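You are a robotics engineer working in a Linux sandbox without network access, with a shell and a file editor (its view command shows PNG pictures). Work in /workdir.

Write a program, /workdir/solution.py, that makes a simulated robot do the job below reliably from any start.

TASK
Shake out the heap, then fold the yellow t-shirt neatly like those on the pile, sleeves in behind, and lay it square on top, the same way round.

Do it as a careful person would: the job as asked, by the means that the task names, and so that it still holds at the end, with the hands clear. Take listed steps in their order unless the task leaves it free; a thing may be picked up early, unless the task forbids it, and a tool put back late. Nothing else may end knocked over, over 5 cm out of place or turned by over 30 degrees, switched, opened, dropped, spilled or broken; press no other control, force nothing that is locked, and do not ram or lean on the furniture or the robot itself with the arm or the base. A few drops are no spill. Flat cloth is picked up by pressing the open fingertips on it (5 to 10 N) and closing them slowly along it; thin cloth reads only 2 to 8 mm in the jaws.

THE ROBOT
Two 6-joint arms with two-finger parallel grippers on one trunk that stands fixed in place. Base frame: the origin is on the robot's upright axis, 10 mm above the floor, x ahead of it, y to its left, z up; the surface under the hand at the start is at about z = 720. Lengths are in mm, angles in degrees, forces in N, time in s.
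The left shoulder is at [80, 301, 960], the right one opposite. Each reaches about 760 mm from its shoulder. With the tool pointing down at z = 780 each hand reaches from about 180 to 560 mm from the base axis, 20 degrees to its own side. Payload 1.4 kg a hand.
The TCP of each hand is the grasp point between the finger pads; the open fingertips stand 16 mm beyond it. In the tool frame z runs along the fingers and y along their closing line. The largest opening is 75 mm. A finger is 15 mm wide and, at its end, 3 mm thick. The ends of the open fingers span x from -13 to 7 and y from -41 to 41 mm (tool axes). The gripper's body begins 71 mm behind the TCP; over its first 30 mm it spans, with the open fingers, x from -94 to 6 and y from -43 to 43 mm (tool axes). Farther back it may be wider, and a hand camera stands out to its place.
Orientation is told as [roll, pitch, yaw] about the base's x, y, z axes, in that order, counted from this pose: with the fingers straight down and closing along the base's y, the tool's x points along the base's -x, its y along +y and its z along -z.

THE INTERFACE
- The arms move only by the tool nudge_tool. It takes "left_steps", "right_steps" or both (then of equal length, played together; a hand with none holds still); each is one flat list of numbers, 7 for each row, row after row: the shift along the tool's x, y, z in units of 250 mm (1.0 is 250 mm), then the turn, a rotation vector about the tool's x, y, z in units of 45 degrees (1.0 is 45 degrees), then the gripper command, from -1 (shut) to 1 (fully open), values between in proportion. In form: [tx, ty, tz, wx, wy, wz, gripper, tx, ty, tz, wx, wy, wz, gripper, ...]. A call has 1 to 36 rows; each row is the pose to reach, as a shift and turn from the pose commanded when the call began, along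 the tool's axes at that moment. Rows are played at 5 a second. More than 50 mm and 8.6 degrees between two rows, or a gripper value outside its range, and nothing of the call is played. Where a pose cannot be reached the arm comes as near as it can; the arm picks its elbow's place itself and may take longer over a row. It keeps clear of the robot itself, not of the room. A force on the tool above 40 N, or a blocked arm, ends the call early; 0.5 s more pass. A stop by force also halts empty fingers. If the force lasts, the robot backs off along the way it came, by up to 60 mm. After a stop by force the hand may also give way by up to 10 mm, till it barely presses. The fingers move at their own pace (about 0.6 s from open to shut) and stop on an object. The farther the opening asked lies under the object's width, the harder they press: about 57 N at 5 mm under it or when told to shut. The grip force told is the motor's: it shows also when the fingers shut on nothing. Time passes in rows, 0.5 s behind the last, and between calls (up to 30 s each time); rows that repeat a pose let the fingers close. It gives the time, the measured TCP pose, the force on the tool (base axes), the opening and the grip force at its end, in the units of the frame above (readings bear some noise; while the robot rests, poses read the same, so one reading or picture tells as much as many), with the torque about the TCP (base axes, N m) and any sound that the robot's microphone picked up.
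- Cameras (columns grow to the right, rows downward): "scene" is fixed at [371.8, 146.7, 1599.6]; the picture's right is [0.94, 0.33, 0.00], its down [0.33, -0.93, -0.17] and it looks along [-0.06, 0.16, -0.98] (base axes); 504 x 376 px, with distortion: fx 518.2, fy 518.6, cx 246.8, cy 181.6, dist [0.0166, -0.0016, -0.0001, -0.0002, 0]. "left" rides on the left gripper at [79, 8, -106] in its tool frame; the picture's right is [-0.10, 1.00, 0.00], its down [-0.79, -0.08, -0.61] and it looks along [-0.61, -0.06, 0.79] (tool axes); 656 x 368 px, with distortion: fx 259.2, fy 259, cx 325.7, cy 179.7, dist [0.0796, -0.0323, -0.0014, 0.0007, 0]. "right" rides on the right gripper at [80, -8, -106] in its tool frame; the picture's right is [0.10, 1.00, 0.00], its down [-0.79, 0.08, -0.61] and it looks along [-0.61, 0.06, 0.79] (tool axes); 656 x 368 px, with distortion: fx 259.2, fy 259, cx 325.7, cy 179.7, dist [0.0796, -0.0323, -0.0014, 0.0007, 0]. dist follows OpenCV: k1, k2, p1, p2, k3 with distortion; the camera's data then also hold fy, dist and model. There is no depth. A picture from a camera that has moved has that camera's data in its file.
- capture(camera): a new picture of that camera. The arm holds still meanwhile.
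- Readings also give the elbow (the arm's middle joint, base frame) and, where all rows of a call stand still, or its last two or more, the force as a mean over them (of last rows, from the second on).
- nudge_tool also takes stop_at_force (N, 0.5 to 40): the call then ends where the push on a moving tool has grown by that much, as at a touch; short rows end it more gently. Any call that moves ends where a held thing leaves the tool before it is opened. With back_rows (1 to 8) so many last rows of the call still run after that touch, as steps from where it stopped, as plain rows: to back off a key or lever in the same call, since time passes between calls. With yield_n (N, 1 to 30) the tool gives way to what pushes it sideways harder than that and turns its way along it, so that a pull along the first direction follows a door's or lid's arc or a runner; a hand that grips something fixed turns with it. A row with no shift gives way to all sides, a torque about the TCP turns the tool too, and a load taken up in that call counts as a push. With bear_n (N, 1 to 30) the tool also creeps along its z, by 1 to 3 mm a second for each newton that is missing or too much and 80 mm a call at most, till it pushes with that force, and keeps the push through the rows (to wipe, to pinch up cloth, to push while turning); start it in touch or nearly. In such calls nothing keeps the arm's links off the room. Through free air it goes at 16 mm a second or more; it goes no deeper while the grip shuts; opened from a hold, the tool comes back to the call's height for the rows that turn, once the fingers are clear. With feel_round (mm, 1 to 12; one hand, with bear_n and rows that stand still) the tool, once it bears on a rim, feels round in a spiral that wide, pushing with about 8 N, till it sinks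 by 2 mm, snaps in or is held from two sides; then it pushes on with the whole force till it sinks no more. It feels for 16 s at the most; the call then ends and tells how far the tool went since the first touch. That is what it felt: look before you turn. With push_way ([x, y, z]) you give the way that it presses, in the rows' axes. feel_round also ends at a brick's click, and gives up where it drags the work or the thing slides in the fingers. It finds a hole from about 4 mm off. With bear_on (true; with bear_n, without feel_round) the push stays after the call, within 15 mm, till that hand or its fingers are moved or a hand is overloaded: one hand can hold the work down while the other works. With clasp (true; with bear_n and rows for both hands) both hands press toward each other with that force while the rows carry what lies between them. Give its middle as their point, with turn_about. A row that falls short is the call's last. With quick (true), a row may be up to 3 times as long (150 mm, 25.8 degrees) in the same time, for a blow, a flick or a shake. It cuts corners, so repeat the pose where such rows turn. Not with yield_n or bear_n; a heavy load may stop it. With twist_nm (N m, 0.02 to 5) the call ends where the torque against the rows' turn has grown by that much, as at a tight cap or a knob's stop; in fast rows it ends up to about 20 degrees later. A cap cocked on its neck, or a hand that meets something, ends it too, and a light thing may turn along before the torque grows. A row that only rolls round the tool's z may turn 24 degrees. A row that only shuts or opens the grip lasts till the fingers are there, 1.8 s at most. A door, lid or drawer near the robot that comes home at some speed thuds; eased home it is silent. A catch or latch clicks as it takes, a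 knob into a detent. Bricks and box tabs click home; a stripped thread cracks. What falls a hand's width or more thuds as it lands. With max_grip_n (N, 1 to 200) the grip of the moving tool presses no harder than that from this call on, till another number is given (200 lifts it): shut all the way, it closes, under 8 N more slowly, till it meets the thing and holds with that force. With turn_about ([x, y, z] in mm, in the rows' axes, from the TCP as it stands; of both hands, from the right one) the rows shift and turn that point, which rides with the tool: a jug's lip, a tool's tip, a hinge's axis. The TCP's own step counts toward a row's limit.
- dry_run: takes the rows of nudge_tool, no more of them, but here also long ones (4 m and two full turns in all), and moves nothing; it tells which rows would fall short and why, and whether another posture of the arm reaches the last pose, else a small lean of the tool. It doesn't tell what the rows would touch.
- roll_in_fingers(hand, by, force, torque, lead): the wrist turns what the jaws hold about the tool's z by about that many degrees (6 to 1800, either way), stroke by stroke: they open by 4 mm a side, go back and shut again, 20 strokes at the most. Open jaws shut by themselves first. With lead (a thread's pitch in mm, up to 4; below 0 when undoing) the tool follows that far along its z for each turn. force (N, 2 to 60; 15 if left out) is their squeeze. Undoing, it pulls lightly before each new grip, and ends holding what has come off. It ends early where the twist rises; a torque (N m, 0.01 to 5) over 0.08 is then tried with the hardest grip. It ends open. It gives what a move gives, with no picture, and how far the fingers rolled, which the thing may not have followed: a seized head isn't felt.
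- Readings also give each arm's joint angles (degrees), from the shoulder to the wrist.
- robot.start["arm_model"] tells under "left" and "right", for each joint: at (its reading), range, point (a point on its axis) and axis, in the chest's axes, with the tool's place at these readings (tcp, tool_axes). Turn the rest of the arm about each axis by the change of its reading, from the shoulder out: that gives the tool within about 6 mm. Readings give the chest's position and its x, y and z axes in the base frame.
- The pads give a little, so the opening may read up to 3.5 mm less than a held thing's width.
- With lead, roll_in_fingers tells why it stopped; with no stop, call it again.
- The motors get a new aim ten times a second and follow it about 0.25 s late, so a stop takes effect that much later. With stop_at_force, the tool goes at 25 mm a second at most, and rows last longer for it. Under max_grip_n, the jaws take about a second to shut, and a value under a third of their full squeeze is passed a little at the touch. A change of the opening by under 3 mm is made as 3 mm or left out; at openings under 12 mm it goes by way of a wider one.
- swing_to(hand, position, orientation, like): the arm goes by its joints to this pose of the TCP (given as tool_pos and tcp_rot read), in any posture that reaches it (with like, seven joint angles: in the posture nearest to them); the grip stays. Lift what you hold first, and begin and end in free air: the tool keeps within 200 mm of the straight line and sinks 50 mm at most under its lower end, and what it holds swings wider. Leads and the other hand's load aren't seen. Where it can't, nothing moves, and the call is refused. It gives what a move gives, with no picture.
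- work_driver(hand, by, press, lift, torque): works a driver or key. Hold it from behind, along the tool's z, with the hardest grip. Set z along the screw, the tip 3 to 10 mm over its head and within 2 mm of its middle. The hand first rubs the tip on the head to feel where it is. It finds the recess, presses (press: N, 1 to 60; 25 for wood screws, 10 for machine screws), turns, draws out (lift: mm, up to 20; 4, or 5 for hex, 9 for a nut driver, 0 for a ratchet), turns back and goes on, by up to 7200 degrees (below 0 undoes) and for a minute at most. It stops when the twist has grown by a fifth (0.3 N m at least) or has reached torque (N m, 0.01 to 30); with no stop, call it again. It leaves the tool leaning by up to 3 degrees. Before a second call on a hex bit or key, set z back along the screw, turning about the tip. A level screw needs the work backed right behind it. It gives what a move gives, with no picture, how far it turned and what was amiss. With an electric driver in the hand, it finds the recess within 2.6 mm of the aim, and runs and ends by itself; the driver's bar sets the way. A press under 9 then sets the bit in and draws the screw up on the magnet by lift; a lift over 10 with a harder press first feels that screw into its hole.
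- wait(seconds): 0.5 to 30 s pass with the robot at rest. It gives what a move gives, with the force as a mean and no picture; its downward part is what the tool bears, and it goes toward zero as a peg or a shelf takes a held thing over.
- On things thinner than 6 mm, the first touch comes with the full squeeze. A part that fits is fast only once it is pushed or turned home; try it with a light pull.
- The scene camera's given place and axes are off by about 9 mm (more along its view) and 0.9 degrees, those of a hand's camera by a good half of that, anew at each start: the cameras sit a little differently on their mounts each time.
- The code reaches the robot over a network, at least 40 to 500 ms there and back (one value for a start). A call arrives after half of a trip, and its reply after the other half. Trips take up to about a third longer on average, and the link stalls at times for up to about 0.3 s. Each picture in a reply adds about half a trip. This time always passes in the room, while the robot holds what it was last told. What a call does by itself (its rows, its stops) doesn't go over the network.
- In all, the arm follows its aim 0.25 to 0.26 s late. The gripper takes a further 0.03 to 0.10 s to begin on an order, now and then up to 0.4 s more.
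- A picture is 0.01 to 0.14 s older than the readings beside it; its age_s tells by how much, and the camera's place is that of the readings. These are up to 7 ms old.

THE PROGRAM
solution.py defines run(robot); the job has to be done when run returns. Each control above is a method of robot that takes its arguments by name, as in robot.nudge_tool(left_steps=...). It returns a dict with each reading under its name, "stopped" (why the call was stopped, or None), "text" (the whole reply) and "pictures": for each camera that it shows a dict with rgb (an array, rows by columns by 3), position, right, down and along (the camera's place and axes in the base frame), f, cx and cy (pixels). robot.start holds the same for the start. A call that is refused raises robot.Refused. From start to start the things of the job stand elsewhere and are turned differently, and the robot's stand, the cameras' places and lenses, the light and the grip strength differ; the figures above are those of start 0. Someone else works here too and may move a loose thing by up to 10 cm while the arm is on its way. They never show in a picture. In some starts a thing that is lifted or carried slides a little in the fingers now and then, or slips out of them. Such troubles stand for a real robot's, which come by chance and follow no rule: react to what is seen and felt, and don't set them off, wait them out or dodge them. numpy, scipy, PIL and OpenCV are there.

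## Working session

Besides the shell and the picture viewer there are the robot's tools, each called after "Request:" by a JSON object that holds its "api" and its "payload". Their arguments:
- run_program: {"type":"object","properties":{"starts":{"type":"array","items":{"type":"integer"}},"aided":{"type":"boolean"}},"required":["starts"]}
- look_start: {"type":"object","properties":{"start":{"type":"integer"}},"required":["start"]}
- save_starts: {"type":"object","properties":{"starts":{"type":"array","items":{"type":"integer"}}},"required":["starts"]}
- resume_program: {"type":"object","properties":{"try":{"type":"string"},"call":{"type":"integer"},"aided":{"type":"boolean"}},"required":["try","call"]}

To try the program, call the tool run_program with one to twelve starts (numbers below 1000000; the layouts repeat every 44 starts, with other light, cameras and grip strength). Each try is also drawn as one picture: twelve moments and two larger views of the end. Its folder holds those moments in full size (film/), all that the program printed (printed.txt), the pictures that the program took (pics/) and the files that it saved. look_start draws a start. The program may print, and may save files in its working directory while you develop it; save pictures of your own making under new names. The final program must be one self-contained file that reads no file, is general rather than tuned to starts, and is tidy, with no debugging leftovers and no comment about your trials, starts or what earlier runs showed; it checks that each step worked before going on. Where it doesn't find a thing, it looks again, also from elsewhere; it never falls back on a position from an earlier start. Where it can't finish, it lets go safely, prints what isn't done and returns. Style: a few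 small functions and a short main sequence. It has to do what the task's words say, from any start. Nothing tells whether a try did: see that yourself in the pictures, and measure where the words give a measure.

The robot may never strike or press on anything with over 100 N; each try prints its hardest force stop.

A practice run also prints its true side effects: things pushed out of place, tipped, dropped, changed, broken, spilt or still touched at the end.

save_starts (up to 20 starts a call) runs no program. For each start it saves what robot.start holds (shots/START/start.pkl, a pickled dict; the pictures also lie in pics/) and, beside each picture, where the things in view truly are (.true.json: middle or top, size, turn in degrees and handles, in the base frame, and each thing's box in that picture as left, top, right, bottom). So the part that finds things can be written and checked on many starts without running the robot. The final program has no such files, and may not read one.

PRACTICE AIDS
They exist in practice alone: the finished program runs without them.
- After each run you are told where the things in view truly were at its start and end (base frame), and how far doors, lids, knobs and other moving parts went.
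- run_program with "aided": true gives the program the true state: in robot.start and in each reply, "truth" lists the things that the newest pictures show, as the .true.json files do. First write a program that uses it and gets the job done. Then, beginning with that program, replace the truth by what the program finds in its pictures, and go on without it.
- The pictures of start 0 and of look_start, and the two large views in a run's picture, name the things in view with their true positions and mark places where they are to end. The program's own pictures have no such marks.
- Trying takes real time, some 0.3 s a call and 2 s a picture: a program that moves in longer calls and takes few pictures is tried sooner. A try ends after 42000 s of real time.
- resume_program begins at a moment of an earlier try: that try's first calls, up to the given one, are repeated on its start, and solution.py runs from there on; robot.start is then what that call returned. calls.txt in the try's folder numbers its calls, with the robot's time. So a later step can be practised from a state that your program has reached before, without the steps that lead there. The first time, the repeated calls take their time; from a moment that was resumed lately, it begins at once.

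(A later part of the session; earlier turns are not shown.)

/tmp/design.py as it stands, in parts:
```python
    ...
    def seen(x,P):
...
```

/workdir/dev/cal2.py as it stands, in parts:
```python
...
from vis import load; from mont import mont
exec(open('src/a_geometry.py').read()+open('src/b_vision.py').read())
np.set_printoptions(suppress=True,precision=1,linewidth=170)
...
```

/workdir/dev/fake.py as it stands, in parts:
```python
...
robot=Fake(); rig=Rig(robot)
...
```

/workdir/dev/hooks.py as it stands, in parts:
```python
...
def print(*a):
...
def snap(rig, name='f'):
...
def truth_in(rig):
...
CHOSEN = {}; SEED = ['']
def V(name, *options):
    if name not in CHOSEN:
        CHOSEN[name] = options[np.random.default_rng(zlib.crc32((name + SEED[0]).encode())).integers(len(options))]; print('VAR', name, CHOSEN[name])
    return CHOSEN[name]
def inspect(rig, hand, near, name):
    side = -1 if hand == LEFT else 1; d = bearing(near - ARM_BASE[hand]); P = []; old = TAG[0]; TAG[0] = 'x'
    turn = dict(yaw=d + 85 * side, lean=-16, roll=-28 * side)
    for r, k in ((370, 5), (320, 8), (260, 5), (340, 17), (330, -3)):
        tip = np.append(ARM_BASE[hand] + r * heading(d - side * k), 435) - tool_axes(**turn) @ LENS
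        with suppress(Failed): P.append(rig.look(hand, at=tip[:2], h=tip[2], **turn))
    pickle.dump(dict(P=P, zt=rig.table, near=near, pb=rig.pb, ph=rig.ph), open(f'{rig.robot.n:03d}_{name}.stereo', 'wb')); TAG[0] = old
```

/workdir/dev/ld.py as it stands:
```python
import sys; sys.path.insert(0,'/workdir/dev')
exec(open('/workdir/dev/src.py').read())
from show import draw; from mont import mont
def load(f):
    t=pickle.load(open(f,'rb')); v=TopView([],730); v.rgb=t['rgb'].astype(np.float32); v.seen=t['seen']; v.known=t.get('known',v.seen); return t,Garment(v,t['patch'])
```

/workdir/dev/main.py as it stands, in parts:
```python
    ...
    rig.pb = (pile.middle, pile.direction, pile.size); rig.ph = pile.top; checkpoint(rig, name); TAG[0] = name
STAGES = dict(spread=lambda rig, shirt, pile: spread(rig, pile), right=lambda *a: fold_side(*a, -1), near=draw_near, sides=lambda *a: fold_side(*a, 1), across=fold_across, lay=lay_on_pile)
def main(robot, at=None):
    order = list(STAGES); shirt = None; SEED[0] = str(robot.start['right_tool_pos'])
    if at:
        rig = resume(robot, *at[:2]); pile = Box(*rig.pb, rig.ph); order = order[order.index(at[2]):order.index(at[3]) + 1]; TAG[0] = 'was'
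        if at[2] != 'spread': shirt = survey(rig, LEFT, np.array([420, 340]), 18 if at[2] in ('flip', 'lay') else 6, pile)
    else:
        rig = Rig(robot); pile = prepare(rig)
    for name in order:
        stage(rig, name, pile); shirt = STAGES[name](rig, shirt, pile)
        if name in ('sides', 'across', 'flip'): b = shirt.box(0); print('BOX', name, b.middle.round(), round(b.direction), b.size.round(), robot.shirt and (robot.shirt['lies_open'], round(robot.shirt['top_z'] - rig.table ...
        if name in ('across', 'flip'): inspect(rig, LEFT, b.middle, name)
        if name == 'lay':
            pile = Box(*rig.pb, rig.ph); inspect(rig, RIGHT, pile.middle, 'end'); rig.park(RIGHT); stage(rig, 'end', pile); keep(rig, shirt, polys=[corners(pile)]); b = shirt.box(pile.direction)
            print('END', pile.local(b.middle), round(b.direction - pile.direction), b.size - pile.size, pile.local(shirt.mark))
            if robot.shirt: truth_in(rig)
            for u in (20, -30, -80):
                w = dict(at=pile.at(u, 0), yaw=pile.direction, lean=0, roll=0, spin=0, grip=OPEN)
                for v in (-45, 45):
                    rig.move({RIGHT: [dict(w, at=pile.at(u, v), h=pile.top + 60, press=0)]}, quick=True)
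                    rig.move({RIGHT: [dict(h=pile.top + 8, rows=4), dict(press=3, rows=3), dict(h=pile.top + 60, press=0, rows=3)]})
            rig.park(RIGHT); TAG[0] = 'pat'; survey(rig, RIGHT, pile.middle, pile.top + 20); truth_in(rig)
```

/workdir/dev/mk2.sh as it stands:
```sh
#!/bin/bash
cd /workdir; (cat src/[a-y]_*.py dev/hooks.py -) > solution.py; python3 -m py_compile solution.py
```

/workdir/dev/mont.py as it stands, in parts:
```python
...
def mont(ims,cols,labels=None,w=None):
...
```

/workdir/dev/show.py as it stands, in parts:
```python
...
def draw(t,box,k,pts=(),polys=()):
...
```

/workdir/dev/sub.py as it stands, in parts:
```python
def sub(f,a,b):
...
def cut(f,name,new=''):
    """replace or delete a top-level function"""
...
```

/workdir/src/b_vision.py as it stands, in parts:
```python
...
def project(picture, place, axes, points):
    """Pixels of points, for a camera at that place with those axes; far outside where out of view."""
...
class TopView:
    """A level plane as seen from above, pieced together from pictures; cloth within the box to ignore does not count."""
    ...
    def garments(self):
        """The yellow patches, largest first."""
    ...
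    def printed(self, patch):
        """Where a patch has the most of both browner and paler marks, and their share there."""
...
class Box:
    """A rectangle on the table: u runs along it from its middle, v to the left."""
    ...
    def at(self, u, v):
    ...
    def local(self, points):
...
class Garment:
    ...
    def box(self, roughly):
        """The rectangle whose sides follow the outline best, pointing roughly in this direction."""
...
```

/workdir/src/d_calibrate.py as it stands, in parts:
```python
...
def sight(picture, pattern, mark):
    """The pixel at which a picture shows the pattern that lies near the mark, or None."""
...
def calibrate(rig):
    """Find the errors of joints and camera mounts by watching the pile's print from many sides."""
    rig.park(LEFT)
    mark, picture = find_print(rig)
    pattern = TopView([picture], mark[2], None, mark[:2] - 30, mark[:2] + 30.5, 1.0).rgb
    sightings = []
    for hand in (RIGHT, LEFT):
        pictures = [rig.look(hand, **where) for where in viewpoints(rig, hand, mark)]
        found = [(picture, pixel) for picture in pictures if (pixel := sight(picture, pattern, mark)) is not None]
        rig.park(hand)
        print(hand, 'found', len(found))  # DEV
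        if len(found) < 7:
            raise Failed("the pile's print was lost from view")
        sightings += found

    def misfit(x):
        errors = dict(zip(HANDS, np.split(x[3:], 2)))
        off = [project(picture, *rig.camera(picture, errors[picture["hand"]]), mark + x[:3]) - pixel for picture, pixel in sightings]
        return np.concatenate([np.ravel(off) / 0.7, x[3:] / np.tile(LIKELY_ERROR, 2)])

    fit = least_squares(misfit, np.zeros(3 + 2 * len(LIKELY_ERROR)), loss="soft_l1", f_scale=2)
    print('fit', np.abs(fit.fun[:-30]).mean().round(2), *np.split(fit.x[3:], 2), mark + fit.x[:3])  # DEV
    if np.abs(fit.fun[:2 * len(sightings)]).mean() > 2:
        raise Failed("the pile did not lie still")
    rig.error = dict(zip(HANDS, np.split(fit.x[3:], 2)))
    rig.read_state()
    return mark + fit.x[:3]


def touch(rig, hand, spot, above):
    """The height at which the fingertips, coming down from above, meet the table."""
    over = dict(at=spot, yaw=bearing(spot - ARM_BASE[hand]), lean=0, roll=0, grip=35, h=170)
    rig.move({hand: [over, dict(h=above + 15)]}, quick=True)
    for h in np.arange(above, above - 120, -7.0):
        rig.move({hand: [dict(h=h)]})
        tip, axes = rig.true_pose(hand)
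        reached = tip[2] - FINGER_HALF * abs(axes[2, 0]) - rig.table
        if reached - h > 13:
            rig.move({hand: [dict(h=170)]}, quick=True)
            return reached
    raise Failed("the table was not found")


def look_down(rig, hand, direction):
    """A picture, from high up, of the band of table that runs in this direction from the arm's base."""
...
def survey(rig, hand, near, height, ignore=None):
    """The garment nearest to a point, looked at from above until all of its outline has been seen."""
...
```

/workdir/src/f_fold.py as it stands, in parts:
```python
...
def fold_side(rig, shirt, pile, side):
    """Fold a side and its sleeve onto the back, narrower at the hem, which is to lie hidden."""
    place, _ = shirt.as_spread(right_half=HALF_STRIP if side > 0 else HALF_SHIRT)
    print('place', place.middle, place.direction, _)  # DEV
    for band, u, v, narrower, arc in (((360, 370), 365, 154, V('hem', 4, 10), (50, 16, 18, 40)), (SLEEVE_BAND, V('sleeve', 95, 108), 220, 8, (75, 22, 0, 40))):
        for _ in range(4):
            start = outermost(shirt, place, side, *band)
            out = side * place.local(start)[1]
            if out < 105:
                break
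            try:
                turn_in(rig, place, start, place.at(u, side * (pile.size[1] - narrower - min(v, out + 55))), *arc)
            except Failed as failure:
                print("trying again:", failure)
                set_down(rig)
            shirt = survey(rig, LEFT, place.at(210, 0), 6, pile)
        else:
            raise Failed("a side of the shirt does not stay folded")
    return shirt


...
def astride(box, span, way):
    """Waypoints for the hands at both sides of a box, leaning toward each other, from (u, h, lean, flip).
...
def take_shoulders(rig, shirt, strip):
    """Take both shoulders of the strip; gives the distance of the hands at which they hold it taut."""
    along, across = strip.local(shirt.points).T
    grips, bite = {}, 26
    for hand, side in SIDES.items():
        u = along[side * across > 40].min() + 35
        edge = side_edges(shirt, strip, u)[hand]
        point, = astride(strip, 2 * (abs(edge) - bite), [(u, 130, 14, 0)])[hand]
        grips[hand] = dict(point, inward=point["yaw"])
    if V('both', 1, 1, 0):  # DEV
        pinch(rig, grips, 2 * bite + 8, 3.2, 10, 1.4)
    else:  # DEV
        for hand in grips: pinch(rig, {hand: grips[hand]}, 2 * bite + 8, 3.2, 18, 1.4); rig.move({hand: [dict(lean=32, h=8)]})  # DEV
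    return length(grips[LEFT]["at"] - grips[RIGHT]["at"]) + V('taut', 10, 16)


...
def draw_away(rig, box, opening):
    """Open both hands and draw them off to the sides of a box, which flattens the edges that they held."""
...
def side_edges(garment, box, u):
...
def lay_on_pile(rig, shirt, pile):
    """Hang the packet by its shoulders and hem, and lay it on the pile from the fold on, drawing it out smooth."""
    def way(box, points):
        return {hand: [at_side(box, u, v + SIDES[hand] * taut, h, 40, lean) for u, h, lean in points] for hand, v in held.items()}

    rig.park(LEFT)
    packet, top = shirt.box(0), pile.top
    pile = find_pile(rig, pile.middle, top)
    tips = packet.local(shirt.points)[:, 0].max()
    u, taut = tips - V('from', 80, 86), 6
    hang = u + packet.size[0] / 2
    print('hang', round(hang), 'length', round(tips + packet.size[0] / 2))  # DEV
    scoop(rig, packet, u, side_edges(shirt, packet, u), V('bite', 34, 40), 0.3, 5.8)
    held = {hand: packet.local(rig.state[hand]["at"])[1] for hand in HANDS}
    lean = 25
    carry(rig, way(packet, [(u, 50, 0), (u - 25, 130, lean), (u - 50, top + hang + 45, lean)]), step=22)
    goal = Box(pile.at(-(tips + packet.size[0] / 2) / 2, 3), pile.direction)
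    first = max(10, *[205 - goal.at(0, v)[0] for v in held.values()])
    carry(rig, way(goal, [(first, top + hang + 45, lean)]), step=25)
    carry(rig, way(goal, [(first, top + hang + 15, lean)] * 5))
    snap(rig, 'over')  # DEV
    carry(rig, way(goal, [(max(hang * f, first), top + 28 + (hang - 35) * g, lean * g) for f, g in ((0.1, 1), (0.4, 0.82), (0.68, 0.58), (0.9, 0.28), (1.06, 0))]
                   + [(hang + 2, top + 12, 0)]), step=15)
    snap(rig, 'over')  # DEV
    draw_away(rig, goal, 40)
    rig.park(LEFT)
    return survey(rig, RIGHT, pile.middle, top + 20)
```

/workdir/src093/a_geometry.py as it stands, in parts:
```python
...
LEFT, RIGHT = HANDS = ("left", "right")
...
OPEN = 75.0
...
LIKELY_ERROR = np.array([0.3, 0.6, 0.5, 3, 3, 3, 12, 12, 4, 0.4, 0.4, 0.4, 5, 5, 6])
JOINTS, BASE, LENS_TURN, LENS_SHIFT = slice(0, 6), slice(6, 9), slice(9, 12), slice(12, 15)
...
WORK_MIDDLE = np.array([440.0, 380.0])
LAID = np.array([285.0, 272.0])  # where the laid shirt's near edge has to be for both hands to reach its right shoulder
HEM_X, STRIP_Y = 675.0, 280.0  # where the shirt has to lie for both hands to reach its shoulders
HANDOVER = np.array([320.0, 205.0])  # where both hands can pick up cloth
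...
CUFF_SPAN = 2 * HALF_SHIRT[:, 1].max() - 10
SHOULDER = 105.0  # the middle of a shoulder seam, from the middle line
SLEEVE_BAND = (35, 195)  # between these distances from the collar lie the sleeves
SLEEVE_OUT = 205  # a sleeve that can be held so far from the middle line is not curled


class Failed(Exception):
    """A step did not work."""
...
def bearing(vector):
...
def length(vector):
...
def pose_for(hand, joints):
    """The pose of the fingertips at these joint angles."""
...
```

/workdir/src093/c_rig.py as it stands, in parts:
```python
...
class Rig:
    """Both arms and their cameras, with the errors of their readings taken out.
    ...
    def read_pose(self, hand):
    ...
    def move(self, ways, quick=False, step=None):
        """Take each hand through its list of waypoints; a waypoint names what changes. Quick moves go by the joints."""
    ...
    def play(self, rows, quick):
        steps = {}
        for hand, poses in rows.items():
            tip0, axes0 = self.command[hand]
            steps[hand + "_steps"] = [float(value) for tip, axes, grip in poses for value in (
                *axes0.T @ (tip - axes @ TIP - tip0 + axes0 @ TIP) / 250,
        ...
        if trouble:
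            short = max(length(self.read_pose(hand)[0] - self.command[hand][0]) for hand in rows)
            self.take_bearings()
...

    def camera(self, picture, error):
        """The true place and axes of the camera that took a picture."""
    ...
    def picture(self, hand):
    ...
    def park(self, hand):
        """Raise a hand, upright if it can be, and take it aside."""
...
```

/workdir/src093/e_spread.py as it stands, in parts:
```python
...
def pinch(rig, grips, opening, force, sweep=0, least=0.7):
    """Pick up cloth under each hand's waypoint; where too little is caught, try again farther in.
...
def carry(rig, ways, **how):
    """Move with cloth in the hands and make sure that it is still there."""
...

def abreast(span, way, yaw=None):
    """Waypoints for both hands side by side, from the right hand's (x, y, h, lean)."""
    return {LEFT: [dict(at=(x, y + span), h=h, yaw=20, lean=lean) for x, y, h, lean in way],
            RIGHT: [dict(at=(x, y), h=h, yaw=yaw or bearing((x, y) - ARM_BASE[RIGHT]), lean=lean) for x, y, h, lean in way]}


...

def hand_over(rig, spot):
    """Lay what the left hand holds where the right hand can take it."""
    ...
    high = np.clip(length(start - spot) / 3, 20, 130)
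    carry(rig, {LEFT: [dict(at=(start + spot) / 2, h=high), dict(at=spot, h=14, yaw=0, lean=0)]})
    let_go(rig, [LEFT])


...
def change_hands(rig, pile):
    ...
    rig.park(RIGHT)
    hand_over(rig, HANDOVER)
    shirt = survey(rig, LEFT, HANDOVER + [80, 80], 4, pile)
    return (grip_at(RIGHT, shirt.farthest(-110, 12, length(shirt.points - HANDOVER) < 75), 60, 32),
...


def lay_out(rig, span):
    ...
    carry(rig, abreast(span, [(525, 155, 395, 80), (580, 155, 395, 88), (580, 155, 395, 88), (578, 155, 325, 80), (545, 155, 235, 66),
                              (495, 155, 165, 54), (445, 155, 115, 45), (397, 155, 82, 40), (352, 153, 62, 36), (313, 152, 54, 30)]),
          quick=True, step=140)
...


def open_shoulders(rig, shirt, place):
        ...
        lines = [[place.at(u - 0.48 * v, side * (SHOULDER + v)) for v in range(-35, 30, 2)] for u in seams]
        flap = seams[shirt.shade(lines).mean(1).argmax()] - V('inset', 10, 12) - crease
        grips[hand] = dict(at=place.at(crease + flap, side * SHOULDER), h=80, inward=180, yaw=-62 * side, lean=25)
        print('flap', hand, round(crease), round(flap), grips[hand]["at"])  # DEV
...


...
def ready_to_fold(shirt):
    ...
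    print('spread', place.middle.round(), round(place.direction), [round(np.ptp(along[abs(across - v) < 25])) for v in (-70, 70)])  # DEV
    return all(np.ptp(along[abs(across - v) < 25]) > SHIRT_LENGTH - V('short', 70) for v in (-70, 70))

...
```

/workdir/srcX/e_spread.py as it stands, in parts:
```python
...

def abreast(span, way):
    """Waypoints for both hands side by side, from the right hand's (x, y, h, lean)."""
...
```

View /workdir/view/a.png

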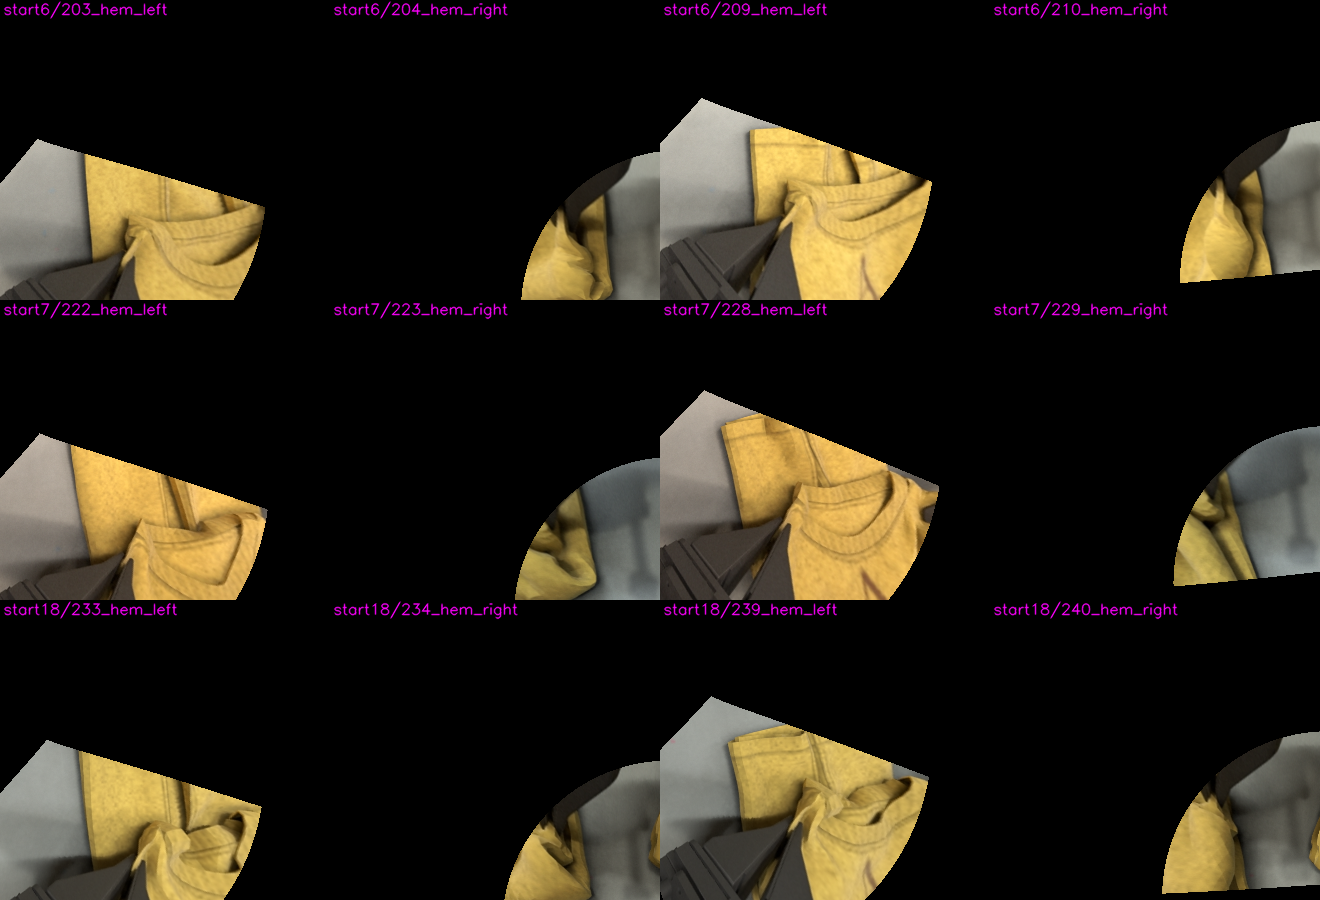

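```bash
cd /workdir; cat > dev/hem.py <<'E'
import sys,re,glob,numpy as np
for d in sum([sorted(glob.glob(f'/workdir/runs/{r}_*')) for r in sys.argv[1].split(',')],[]):
    t=open(d+'/log.txt').read()
    for m in re.finditer(r'\n[^\n]*\nBOX sides([^\n]*).*?BOX across([^\n]*)',t,re.S):
        o=d[-11:].replace('_start','/').strip('/')
        for l in m[0].split('\n'):
            k=re.search(r'(\[\[.*\]\])',l)
            if k: a=np.array(eval(k[1]))[:,:2]; h=a[:2].mean(0); o+=f' | {h[0]:.0f},{h[1]:.0f} n{a[4,0]}'
        print(o,re.findall(r'\[([^\]]*)\]',m[1])[1],'->',re.findall(r'\[([^\]]*)\]',m[2])[1],*[x for x in re.findall(r'VAR (?:press|taut|both) (\S+)',m[0])])
E
python3 dev/hem.py 093,094
```

```text
093/0 | 664,316 n265 | 608,308 n455 | 470,294 n314 | 474,296 n455 | 370,286 n347 | 374,284 n442 416. 182. -> 227. 197.
093/1 | 662,289 n279 | 618,274 n458 | 488,260 n317 | 488,260 n458 | 388,254 n351 | 389,244 n437 406. 167. -> 209. 195.
093/11 | 676,308 n275 | 614,306 n457 | 482,308 n318 | 482,308 n458 | 382,306 n354 | 385,306 n446 417. 174. -> 222. 191.
093/15 | 668,280 n293 | 616,262 n456 | 484,262 n313 | 486,261 n455 | 388,258 n349 | 390,256 n425 399. 169. -> 205. 187.
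093/17 | 662,314 n279 | 596,304 n448 | 474,276 n311 | 475,274 n452 | 379,268 n349 | 384,260 n429 402. 183. -> 204. 215.
093/2 | 674,316 n269 | 628,317 n463 | 491,330 n325 | 490,330 n463 | 388,324 n360 | 392,324 n456 418. 171. -> 224. 184.
093/3 | 656,316 n265 | 598,316 n449 | 468,312 n310 | 470,312 n450 | 370,300 n346 | 376,302 n442 416. 177. -> 222. 194.
093/4 | 672,304 n290 | 610,293 n472 | 482,314 n339 | 486,310 n474 | 392,311 n374 | 394,309 n441 405. 187. -> 210. 208.
093/5 | 654,306 n273 | 590,300 n456 | 458,305 n318 | 460,306 n457 | 360,302 n350 | 364,302 n434 404. 177. -> 221. 195.
094/10 | 678,317 n288 | 624,309 n450 | 490,308 n310 | 490,307 n450 | 388,298 n345 | 393,297 n430 411. 163. -> 205. 174. 1 16 5
094/13 | 653,326 n276 | 624,326 n412 | 506,291 n278 | 507,291 n431 | 407,282 n332 | 414,261 n415 399. 161. -> 199. 190. 0 10 3.5
094/16 | 678,294 n360 | 583,338 n403 | 446,336 n268 | 447,335 n407 | 347,330 n304 | 348,330 n365 374. 160. -> 198. 180. 1 10 3.5
094/18 | 684,306 n294 | 640,310 n447 | 506,318 n316 | 508,318 n435 | 410,318 n345 | 414,318 n433 404. 154. -> 202. 176. 0 10 3.5
094/19 | 679,295 n277 | 635,306 n448 | 504,307 n309 | 504,307 n447 | 405,302 n346 | 413,292 n434 418. 166. -> 203. 182. 1 10 5
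094/6 | 668,328 n273 | 613,320 n439 | 480,308 n305 | 480,308 n441 | 382,294 n340 | 386,294 n437 411. 174. -> 217. 200. 1 16 5
094/7 | 681,331 n277 | 658,330 n441 | 525,332 n315 | 525,332 n457 | 423,330 n358 | 425,326 n448 418. 159. -> 205. 174. 0 16 3.5
```

```bash
cd /workdir
cat > dev/calcheck.py <<'E'
import sys; exec(open('/workdir/dev/ld.py').read())
import glob,re
def getcal(d):
    s=int(d.split('start')[-1]); t=open(d+'/log.txt').read()
    rig=Rig.__new__(Rig); vars(rig).update(pickle.load(open(sorted(glob.glob(d+'/rig*.pk'))[0],'rb')))
    P=[pickle.load(open(f,'rb')) for f in sorted(glob.glob(d+'/*_cal_*.pkl'))]
    return rig,P
E
python3 - <<'E'
exec(open('/workdir/dev/calcheck.py').read())
rig,P=getcal('runs/094_start9')
view=TopView(P[:1],770); spot,_=view.printed(view.garments()[0]); mark=np.append(spot,770); print(mark,_)
pattern=TopView(P[:1],770,None,mark[:2]-30,mark[:2]+30.5,1.0).rgb
ims=[];lab=[];S=[]
for p in P[1:25]:
    px=sight(p,pattern,mark)
    if px is None: continue
    S.append((p,px))
def misfit(x):
    errors = dict(zip(HANDS, np.split(x[3:], 2)))
    off = [project(picture, *rig.camera(picture, errors[picture["hand"]]), mark + x[:3]) - pixel for picture, pixel in S]
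    return np.concatenate([np.ravel(off) / 0.7, x[3:] / np.tile(LIKELY_ERROR, 2)])
fit = least_squares(misfit, np.zeros(33), loss="soft_l1", f_scale=2)
for (p,px),r in zip(S,fit.fun[:-30].reshape(-1,2)):
    im=p['rgb'][:,:,::-1].copy(); cv2.circle(im,tuple(px.round().astype(int).tolist()),2,(255,0,0),-1)
    ims.append(cv2.resize(cv2.getRectSubPix(im,(90,90),tuple(px.tolist())),None,fx=1.5,fy=1.5)); lab.append(p['hand'][0]+str(r.round().astype(int)))
ims.append(cv2.resize(pattern[::-1,::-1,::-1].astype(np.uint8),None,fx=2,fy=2)); lab.append('')
cv2.imwrite('view/a.png',mont(ims,9,lab))
E
```

```text
[370. -74. 770.] 0.3235953
```

View /workdir/view/a.png

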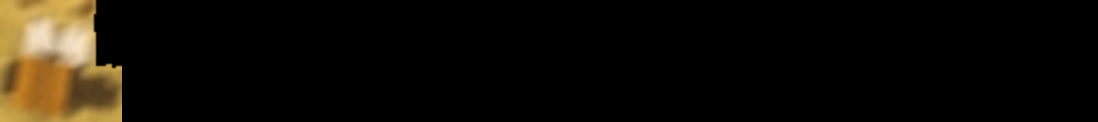

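```bash
cd /workdir; grep -h '^patch\|found' runs/094_start9/log.txt; cat >> dev/calcheck.py <<'E'
def sightings(d):
    rig,P=getcal(d); t=open(d+'/log.txt').read(); k=t[:t.index('found')].count('\npatch')-1
    k=sum(p['hand']=='right' for p in P[:[p['hand'] for p in P].index('left')])-13
    view=TopView(P[k:k+1],770); spot=max((view.printed(g) for g in view.garments()),key=lambda a:a[1])[0]; mark=np.append(spot,770)
    pattern=TopView(P[k:k+1],770,None,mark[:2]-30,mark[:2]+30.5,1.0).rgb
    return rig,mark,pattern,P[k+1:k+25]
def solve(rig,mark,S):
    def misfit(x):
        errors = dict(zip(HANDS, np.split(x[3:], 2)))
        off = [project(picture, *rig.camera(picture, errors[picture["hand"]]), mark + x[:3]) - pixel for picture, pixel in S]
        return np.concatenate([np.ravel(off) / 0.7, x[3:] / np.tile(LIKELY_ERROR, 2)])
    return least_squares(misfit, np.zeros(33), loss="soft_l1", f_scale=2)
E
python3 - <<'E'
exec(open('/workdir/dev/calcheck.py').read())
rig,mark,pattern,P=sightings('runs/094_start9')
ims=[];lab=[];S=[(p,px) for p in P if (px:=sight(p,pattern,mark)) is not None]
fit=solve(rig,mark,S)
for (p,px),r in zip(S,fit.fun[:-30].reshape(-1,2)):
    im=p['rgb'][:,:,::-1].copy(); cv2.circle(im,tuple(px.round().astype(int).tolist()),2,(255,0,0),-1)
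    ims.append(cv2.resize(cv2.getRectSubPix(im,(90,90),tuple(px.tolist())),None,fx=1.5,fy=1.5)); lab.append(p['hand'][0]+str(r.round().astype(int)))
    if p['hand']=='left': print(p['joints'].round(), r.round(), p['age_s'])
ims.append(cv2.resize(pattern[::-1,::-1,::-1].astype(np.uint8),None,fx=2,fy=2)); lab.append('')
cv2.imwrite('view/a.png',mont(ims,9,lab))
E
```

```text
patch 26436 [370. -74.] 0.3235953
patch 23492 [424. 340.] 0.004031292
patch 20888 [338. -96.] 0.04885499
patch 12552 [436. 208.] 0.000318817
patch 26132 [362. -72.] 0.32708514
patch 32312 [378. -72.] 0.31189027
right found 12
left found 11
patch 25456 [374. -70.] 0.2822806
patch 20808 [430. 342.] 0.009973974
patch 22400 [350. -96.] 0.08635784
patch 14720 [ 120. -480.] 0.0
patch 26552 [362. -74.] 0.31600314
patch 32332 [378. -72.] 0.3126139
right found 12
left found 10
patch 26052 [372. -72.] 0.29732206
patch 21320 [426. 342.] 0.00890541
patch 22204 [ 352. -100.] 0.075070694
patch 15324 [ 120. -480.] 0.0
patch 26792 [362. -72.] 0.31606016
patch 32772 [380. -70.] 0.3178061
right found 12
left found 12
[-62.  45.  50.  56.  15. -84.] [ 2. -4.] 0.034
[-34.  51.  31.  72. -33. -89.] [-8.  1.] 0.044
[ -37.   27.   71.   87.  -20. -103.] [-1. -4.] 0.018
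[-65.   7.  92.  83.   9. -74.] [-2.  1.] 0.029
[-50.  53.  30.  88.  30.   1.] [ 1. -0.] 0.04
[-48.  -0.  92.  57.  30.  -1.] [1. 1.] 0.037
[-49.  21.  86.  42. -30.  -1.] [3. 0.] 0.035
[-60.  46.  34.  86. -13.  11.] [-4.  6.] 0.015
[-29.  32.  69.  87. -18.  69.] [-1.  5.] 0.016
[-38.  16.  92.  72.  -0.  69.] [-1. -1.] 0.04
[-32.  54.  26.  74. -26.  83.] [ 7. -9.] 0.015
```

View /workdir/view/a.png

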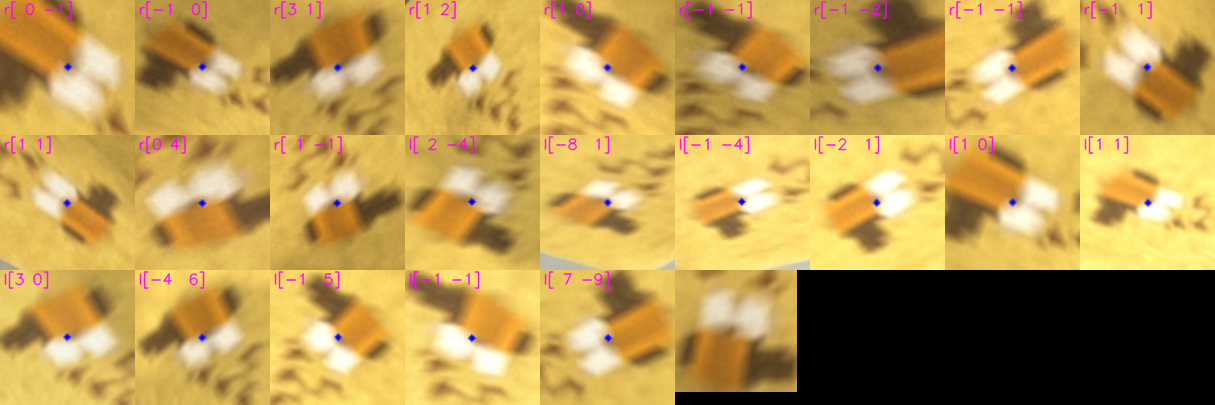

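```bash
cd /workdir; grep -h '^fit' runs/09[1234]*/log.txt | awk '{printf "%s ",$2}'; python3 - <<'E'
exec(open('/workdir/dev/calcheck.py').read())
D={}
for d in sorted(glob.glob('runs/09[34]_*')):
    rig,mark,pattern,P=sightings(d); S=[]; prev=None
    for p in P:
        px=sight(p,pattern,mark); p['dir']=np.sign(p['joints']-prev['joints']) if prev and prev['hand']==p['hand'] else np.zeros(6); prev=p
        if px is not None: S.append(({k:v for k,v in p.items() if k not in('rgb','free')},px))
    D[d[5:]]=(vars(rig),mark,S)
pickle.dump(D,open('dev/caldata2.pkl','wb'))
E
cat > dev/cal4.py <<'E'
exec(open('/workdir/dev/ld.py').read())
D=pickle.load(open('/workdir/dev/caldata2.pkl','rb'))
def torque(p):
    h,j=p['hand'],p['joints']
    def z(j): t,a=pose_for(h,j); return (t+a@np.array([-35,0,-110.]))[2]
    return np.array([-(z(j+d)-z(j-d))/np.radians(1) for d in np.eye(6)/2])
M=dict(none=lambda p:np.zeros(6),grav=lambda p:torque(p)/[1,300,200,60,40,20],sgn=lambda p:np.tanh(torque(p)/4),dir=lambda p:p['dir'],gain=lambda p:(p['joints']-[0,30,60,60,0,0])/[40,30,30,30,30,80])
def solve(r,mark,S,names):
    rig=Rig.__new__(Rig); vars(rig).update(r); F=[np.array([M[n](p) for n in names]) for p,_ in S]; K=len(names)
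    def misfit(x):
        errors = dict(zip(HANDS, np.split(x[3:33], 2))); c=dict(zip(HANDS,x[33:].reshape(2,K,6)))
        off = [project(p, *rig.camera(p, errors[p["hand"]]+np.r_[(c[p['hand']]*f).sum(0),np.zeros(9)]), mark + x[:3]) - pixel for (p, pixel),f in zip(S,F)]
        return np.concatenate([np.ravel(off) / 0.7, x[3:33] / np.tile(LIKELY_ERROR, 2),x[33:]/0.6])
    f=least_squares(misfit, np.zeros(33+12*K), loss="soft_l1", f_scale=2,max_nfev=15)
    return np.abs(f.fun[:2*len(S)]).mean(),f.x
if __name__=='__main__':
  for k in ('094_start9','094_start16','094_start14','093_start0','094_start13'):
    for n in M:
        e,x=solve(*D[k],[n]); print(k,n,round(e,2),x[33:].round(1).tolist())
E
python3 dev/cal4.py | tr -d ','
```

```text
0.74 0.79 0.74 0.74 0.88 0.75 0.9 1.0 1.25 0.77 0.76 0.96 0.82 0.66 0.73 0.86 0.85 0.84 1.05 1.07 1.46 0.61 0.79 0.86 1.03 0.77 0.79 0.76 0.91 0.85 0.93 1.1 1.0 0.69 0.75 0.74 1.07 0.79 0.91 1.46 0.86 0.71 2.02 2.12 1.83 094_start9 none 2.02 [0.0 0.0 0.0 0.0 0.0 0.0 0.0 0.0 0.0 0.0 0.0 0.0]
094_start9 grav 2.26 [0.0 -0.6 -0.5 1.1 0.5 -0.1 -0.0 -1.0 0.2 0.5 0.3 -0.4]
094_start9 sgn 1.87 [-0.0 -0.0 -0.6 0.0 -0.1 0.1 -0.0 0.0 -0.3 0.1 -0.0 -0.2]
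094_start9 dir 1.58 [-0.0 -0.7 -0.7 -0.2 -0.0 -0.4 0.1 -0.4 -0.2 -0.1 0.2 -0.1]
094_start9 gain 1.66 [-2.6 -2.4 -1.7 -0.6 -0.3 0.5 -1.2 -1.2 -0.6 -0.7 -0.4 0.1]
094_start16 none 1.34 [0.0 0.0 0.0 0.0 0.0 0.0 0.0 0.0 0.0 0.0 0.0 0.0]
094_start16 grav 1.1 [-0.0 1.0 -0.8 0.8 0.6 0.9 0.0 -0.8 0.2 0.5 0.3 0.1]
094_start16 sgn 1.03 [0.0 -0.0 -0.2 0.1 0.1 -0.1 -0.0 0.1 -0.0 0.1 -0.2 0.0]
094_start16 dir 1.17 [-0.1 0.1 0.0 0.0 0.1 -0.1 0.4 0.2 0.1 -0.0 0.4 0.3]
094_start16 gain 0.7 [0.3 0.0 -0.4 -0.6 -0.6 -0.2 -0.5 -0.1 -0.2 -0.5 -0.3 0.0]
094_start14 none 1.19 [0.0 0.0 0.0 0.0 0.0 0.0 0.0 0.0 0.0 0.0 0.0 0.0]
094_start14 grav 0.71 [-0.0 -0.2 -0.4 0.4 0.3 -0.0 0.0 0.5 -0.9 0.5 -0.0 -0.2]
094_start14 sgn 0.61 [0.0 -0.1 -0.5 0.0 0.0 0.1 0.0 0.2 -0.5 0.1 0.0 -0.4]
094_start14 dir 0.81 [-0.0 0.1 0.1 0.1 -0.1 -0.0 -0.1 0.6 0.3 0.1 0.2 0.1]
094_start14 gain 0.71 [0.3 -0.5 -0.2 -0.2 -0.4 0.1 -0.2 0.5 -0.5 -0.5 -0.0 0.1]
093_start0 none 2.45 [0.0 0.0 0.0 0.0 0.0 0.0 0.0 0.0 0.0 0.0 0.0 0.0]
093_start0 grav 0.67 [-0.0 -0.3 -0.1 0.2 0.2 0.1 0.0 0.4 -0.9 0.5 -0.1 -0.1]
093_start0 sgn 0.97 [0.0 -0.6 0.1 0.1 0.0 0.2 -0.0 0.1 -0.6 -0.0 -0.3 -0.6]
093_start0 dir 1.45 [-0.0 0.2 0.3 -0.1 -0.1 0.1 0.4 0.3 -0.6 -0.1 -0.5 0.5]
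093_start0 gain 1.01 [0.1 -0.3 0.0 -0.3 -0.4 -0.0 0.8 1.8 -0.9 -1.5 -0.9 -0.0]
094_start13 none 0.95 [0.0 0.0 0.0 0.0 0.0 0.0 0.0 0.0 0.0 0.0 0.0 0.0]
094_start13 grav 0.66 [-0.0 0.2 -0.3 0.2 -0.2 -0.4 -0.0 0.8 -0.0 0.4 0.3 0.6]
094_start13 sgn 1.13 [-0.0 0.3 -0.1 0.0 -0.2 -0.4 -0.0 0.7 -0.9 0.2 0.1 0.5]
094_start13 dir 0.79 [-0.0 0.1 0.0 -0.0 -0.0 -0.0 0.2 0.3 -0.2 -0.1 -0.2 0.0]
094_start13 gain 1.07 [-0.1 -0.0 0.1 0.3 0.4 -0.0 0.6 0.9 -0.6 -1.2 -0.9 -0.3]
```

```bash
cd /workdir; cat > dev/handover.py <<'E'
import sys,re; exec(open('/workdir/dev/ld.py').read())
import glob
ims=[];lab=[]
for d in sorted(glob.glob(f'/workdir/runs/{sys.argv[1]}_*')):
    L=open(d+'/log.txt').read().split('\n')
    for i,l in enumerate(L):
        if 'survey spread' in l and re.match(r'\[\d+ t=.* L .* R .*g2[78]',L[i+1] if not L[i+1].startswith('VAR') else L[i+2]):
            n=int(l[1:].split(']')[0]); t,g=load(f'{d}/{n:03d}_spread.top'); x=[k for k in L[i+1:i+4] if ' g' in k][1]
            for a in 'LR':
                p=np.array(re.search(a+r' \[([^\]]*)\]',x)[1].split(),float)[:2]; cv2.circle(t['rgb'],tuple(((p-t['low'])/t['cell']).round().astype(int)[::-1].tolist()),2,(0,0,255),-1)
            ims.append(draw(t,[200,580,160,459.9],1.0)); lab.append(d.split('start')[-1]+' '+'/'.join(re.findall(r' g([\d.]+)',x))+' '+' '.join(re.findall(r'VAR over (.*)','\n'.join(L))))
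cv2.imwrite('/workdir/view/a.png',mont(ims,5,lab))
E
python3 dev/handover.py 094
```

```text
(no output)
```

View /workdir/view/a.png

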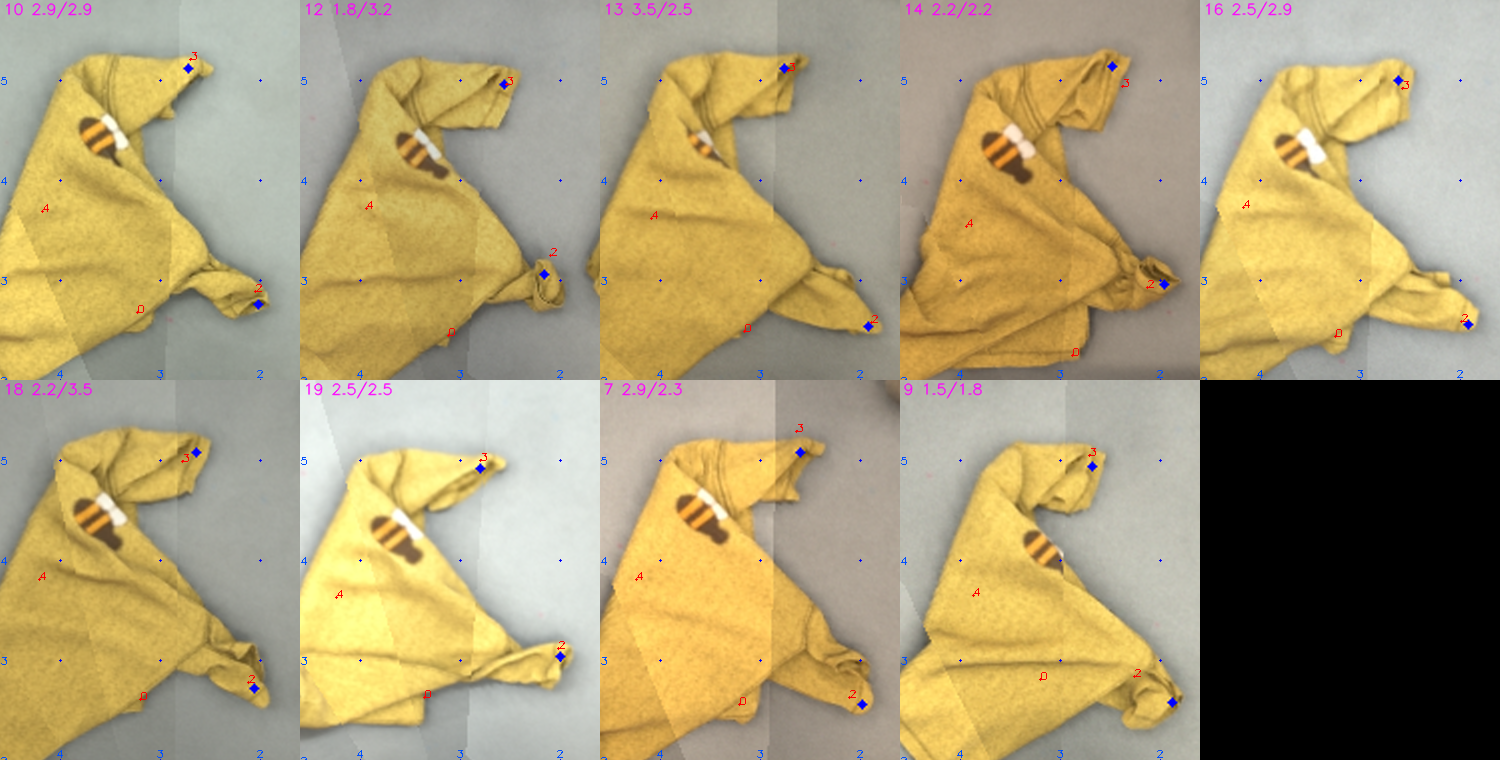

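```bash
cd /workdir; python3 - <<'E'
exec(open('dev/sub.py').read())
cut('dev/hooks.py','V','''def ticket():
    import os
    for k in range(99):
        try: os.mkdir(f'/workdir/dev/tickets/{k}'); return k
        except FileExistsError: pass
        except OSError: return zlib.crc32(SEED[0].encode())
def V(name, *options):
    if name not in CHOSEN:
        if '#' not in CHOSEN: CHOSEN['#'] = ticket()
        k, n = CHOSEN['#'], len(options)
        CHOSEN[name] = options[np.random.default_rng(zlib.crc32(f'{name}{k // n}'.encode())).permutation(n)[k % n]]; print('VAR', name, CHOSEN[name])
    return CHOSEN[name]
''') if 0 else None
t=open('dev/hooks.py').read(); a=t.index('def V(name'); b=t.index('def inspect(')
open('dev/hooks.py','w').write(t[:a]+'''def ticket(name):
    import os
    for k in range(99):
        try: os.mkdir(f'/workdir/dev/tickets/{name}{k}'); return k
        except FileExistsError: pass
        except OSError: return zlib.crc32((name + SEED[0]).encode())
def V(name, *options):
    if name not in CHOSEN:
        k, n = ticket(name), len(options)
        CHOSEN[name] = options[np.random.default_rng(zlib.crc32(f'{name}{k // n}'.encode())).permutation(n)[k % n]]; print('VAR', name, CHOSEN[name])
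    return CHOSEN[name]
'''+t[b:])
open('dev/mk2.sh','a').write('rm -rf dev/tickets; mkdir -m 777 dev/tickets\n')
f='src/c_rig.py'
sub(f,"short = max(length(self.read_pose(hand)[0] - self.command[hand][0]) for hand in rows)","short = max(length((self.read_pose(hand)[0] - self.command[hand][0])[:2]) for hand in rows)")
f='src/d_calibrate.py'
sub(f,".mean() > 2:",".mean() > 3.5:")
f='src/e_spread.py'
sub(f,"def abreast(span, way, yaw=None):","def abreast(span, way):")
sub(f,"yaw=yaw or bearing(","yaw=bearing(")
sub(f,"def hand_over(rig, spot):","def hand_over(rig, spot, yaw=0, lean=0, roll=0):")
sub(f,"[dict(at=(start + spot) / 2, h=high), dict(at=spot, h=14, yaw=0, lean=0)]","[dict(at=(start + spot) / 2, h=high, lean=lean), dict(at=spot, h=14, yaw=yaw, roll=roll)]")
sub(f,"    hand_over(rig, HANDOVER)\n","    hand_over(rig, HANDOVER, *V('over', (0, 45, 0), (0, 42, 35), (75, 40, 0), (0, 0, 40)))\n")
sub(f,"(495, 155, 165, 54), (445, 155, 115, 45), (397, 155, 82, 40), (352, 153, 62, 36), (313, 152, 54, 30)","(497, 155, 165, 54), (449, 155, 115, 45), (403, 155, 82, 40), (360, 153, 62, 36), (321, 152, 54, 30)")
sub(f,"V('inset', 10, 12)","(11 - side)")
sub(f,"V('short', 70)","42")
sub(f,"inward=180, yaw=-62 * side, lean=25)","inward=180, yaw=-62 * side, lean=25, roll=V('tilt', 0, 6) * side)")
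sub('src/a_geometry.py',"SHOULDER = 105.0","SHOULDER = 97.0")
sub('src/a_geometry.py',"LAID = np.array([285.0, 272.0])","LAID = np.array([285.0, 280.0])")
sub('src/a_geometry.py',"SLEEVE_OUT = 205  # a sleeve that can be held so far from the middle line is not curled\n","")
f='src/f_fold.py'
sub(f,"V('hem', 4, 10)","V('hem', 0, 4)")
sub(f,"V('sleeve', 95, 108), 220, 8","110, 220, V('sleeve', 2, 8)")
sub(f,"""    if V('both', 1, 1, 0):  # DEV
        pinch(rig, grips, 2 * bite + 8, 3.2, 10, 1.4)
    else:  # DEV
        for hand in grips: pinch(rig, {hand: grips[hand]}, 2 * bite + 8, 3.2, 18, 1.4); rig.move({hand: [dict(lean=32, h=8)]})  # DEV
""","    pinch(rig, grips, 2 * bite + 8, 3.2, 10, 1.4)\n")
sub(f,"V('taut', 10, 16)","14")
cut(f,'fold_across','''def flat_part(rig, line, width):
    """The middle line of the part of the strip that still lies flat, and how far along it the left hand sees cloth."""
    hand, picture = rig.state[LEFT]["at"], rig.picture(LEFT)
    view = TopView([dict(picture, free=picture["free"] + 1)], rig.table + 8, None, hand - (0, 15), hand + (150, 90), 1.0)
    edge = line.local(view.xy[:, :-3][view.cloth[:, :-3] & ~view.cloth[:, 1:-2] & view.seen[:, 3:]])
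    if len(edge) < 20:
        raise Failed("the hem is not where it should be")
    fit = least_squares(lambda x: np.polyval(x, edge[:, 0]) - edge[:, 1], [0, np.percentile(edge[:, 1], 75)], loss="cauchy", f_scale=2)
    end = edge[abs(fit.fun) < 6, 0].max()
    slope = np.clip(0.7 * fit.x[0], -0.15, 0.15)
    print('flat', round(end), round(np.polyval(fit.x, end) - width / 2), round(bearing((1, fit.x[0]))))  # DEV
    return Box(line.at(0, np.polyval(fit.x, end) - slope * end - width / 2), line.direction + bearing((1, slope))), end


def fold_across(rig, shirt, pile):
    """Roll the shoulders over onto the hem, low so that the sleeves stay in, drawing the strip nearer between the rolls."""
    def rolled(box, way):
        return astride(box, span, [(u, h, 45, 180) for u, h in way])

    strip = shirt.box(0)
    width = np.ptp(list(side_edges(shirt, strip, strip.size[0] / 2 - 40).values()))
    span = take_shoulders(rig, shirt, strip)
    flat = line = Box(strip.at(284 - strip.middle[0], 0), strip.direction)
    carry(rig, astride(line, span, [(-12, 20, 32, 0), (-6, 32, 34, 40), (8, 42, 38, 90), (30, 44, 45, 140), (52, 44, 45, 180)]), step=22)
    for way in ([(135, 42), (145, 22)], [(25, 55), (120, 55), (143, 40), (148, 22)]):
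        carry(rig, rolled(flat, way), step=22)
        snap(rig, 'roll')  # DEV
        back = np.clip(258 - flat_part(rig, line, width)[1], 6, 100)
        rig.move({hand: [dict(h=5, press=4.5, rows=4), point, {}, dict(h=30, press=0, rows=2)]
                  for hand, (point,) in rolled(line, [(back, 5)]).items()}, step=18)
        snap(rig, 'roll')  # DEV
        flat, hem = flat_part(rig, line, width)
    last = hem + V('past', 26, 36)
    carry(rig, rolled(flat, [(back + 10, 65), (last - 25, 78), (last + 5, 45), (last, 12)]), step=22)
    draw_away(rig, flat, 20)
    rig.park(RIGHT)
    return survey(rig, LEFT, flat.at(last - 60, 0), 18, pile)


''')
sub(f,"V('from', 80, 86)","(V('past') + 58)")
sub(f,"V('bite', 34, 40), 0.3, 5.8","V('bite', 32, 37), 0.3, 6.3")
sub(f,"/ 2) / 2, 3), pile.direction)","/ 2) / 2, -4), pile.direction)")
sub(f,"""    lean = 25
""","""    lean = 25
""")
sub(f,"""    rig.park(LEFT)
    return survey(rig, RIGHT, pile.middle, top + 20)
""",'''    rig.park(LEFT)
    survey(rig, RIGHT, pile.middle, top + 20); rig.robot.shirt and truth_in(rig)  # DEV
    pat(rig, pile, (25, -30, -80))
    survey(rig, RIGHT, pile.middle, top + 20); rig.robot.shirt and truth_in(rig)  # DEV
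    pat(rig, pile, (55, 0, -55), V('pat', 3, 7))  # DEV
    return survey(rig, RIGHT, pile.middle, top + 20)


def pat(rig, pile, stations, force=3):
    """Press the puffs out of the pile's top with the open fingers."""
    for u, v in product(stations, (-40, 40)):
        rig.move({RIGHT: [dict(at=pile.at(u, v), h=pile.top + 65, yaw=pile.direction, lean=0, roll=0, spin=0, grip=OPEN)]}, quick=True)
        rig.move({RIGHT: [dict(h=pile.top + 8, rows=4), dict(press=force, rows=3), dict(h=pile.top + 65, press=0, rows=3)]})
''')
t=open('dev/main.py').read(); open('dev/main.py','w').write(t[:t.index("            for u in (20, -30, -80)")])
E
sed -i 's/hand, picture = rig.state\[LEFT\]\["at"\], rig.picture(LEFT)/hand, picture = rig.state[LEFT]["at"], rig.picture(LEFT)/' src/f_fold.py
python3 - <<'E'
exec(open('/workdir/dev/ld.py').read())
import glob
class R: pass
for f in sorted(glob.glob('runs/094_start*/*_hem_left.pkl')):
    p=pickle.load(open(f,'rb')); rr=pickle.load(open(sorted(glob.glob(f[:f.rfind('/')]+'/rig*.pk'))[0],'rb'))
    tip,_=pose_for(LEFT,p['joints']+rr['error'][LEFT][JOINTS]); tip=tip+rr['error'][LEFT][BASE]
    rig=R(); rig.state={LEFT:dict(at=tip[:2])}; rig.picture=lambda h:p; rig.table=p['zt']; print(f[9:20],end=' ')
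    flat_part(rig,Box((284,285),3),165)
E
python3 dev/fake.py <<'E'
rig.park(RIGHT); robot.verbose=1
for o in ((0, 45, 0), (0, 42, 35), (75, 40, 0), (0, 0, 40)):
    robot.verbose=0; rig.move({LEFT:[dict(at=(445, 650), h=130, yaw=0, lean=10,roll=0,grip=0)]}); robot.verbose=1
    hand_over(rig,HANDOVER,*o); look_down(rig,LEFT,5)
E
dev/mk2.sh < dev/main.py
```

```text
start10/228 flat 98 9 5
start10/234 flat 105 15 10
start13/241 flat 94 0 -3
start13/247 flat 127 -12 -3
start16/248 flat 117 28 3
start16/254 flat 64 26 -27
start18/233 flat 99 8 3
start18/239 flat 110 17 8
start19/233 flat 100 10 4
start19/239 flat 120 14 5
start6/203_ flat 95 3 2
start6/209_ flat 120 -4 1
start7/222_ flat 105 17 7
start7/228_ flat 127 24 9
rows 7 gap 192@0 camh 348 camx 999 r [ 284. -480.  987.] lean -0..10
rows 16 gap 454@15 camh 97 camx 197 l [311. 205. 761.] lean 14..45
rows 5 gap 455@0 camh 99 camx 197 l [311. 205. 821.] lean 23..23
rows 5 gap 461@3 camh 216 camx 256 l [ 461.  289. 1091.] lean -16..20
rows 18 gap 378@17 camh 46 camx 197 l [310. 195. 759.] lean 14..42
rows 5 gap 372@4 camh 50 camx 197 l [310. 195. 826.] lean 39..39
rows 6 gap 376@0 camh 182 camx 225 l [ 461.  289. 1091.] lean -16..24
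rows 23 gap 399@22 camh 62 camx 233 l [316. 193. 761.] lean 14..40
rows 5 gap 400@0 camh 63 camx 274 l [316. 193. 822.] lean 40..40
rows 8 gap 405@0 camh 162 camx 258 l [ 461.  289. 1091.] lean -16..33
rows 13 gap 388@12 camh 107 camx 238 l [317. 195. 756.] lean -0..8
rows 5 gap 388@0 camh 112 camx 238 l [317. 195. 828.] lean -0..-0
rows 5 gap 413@0 camh 252 camx 279 l [ 461.  289. 1091.] lean -16..-7
```

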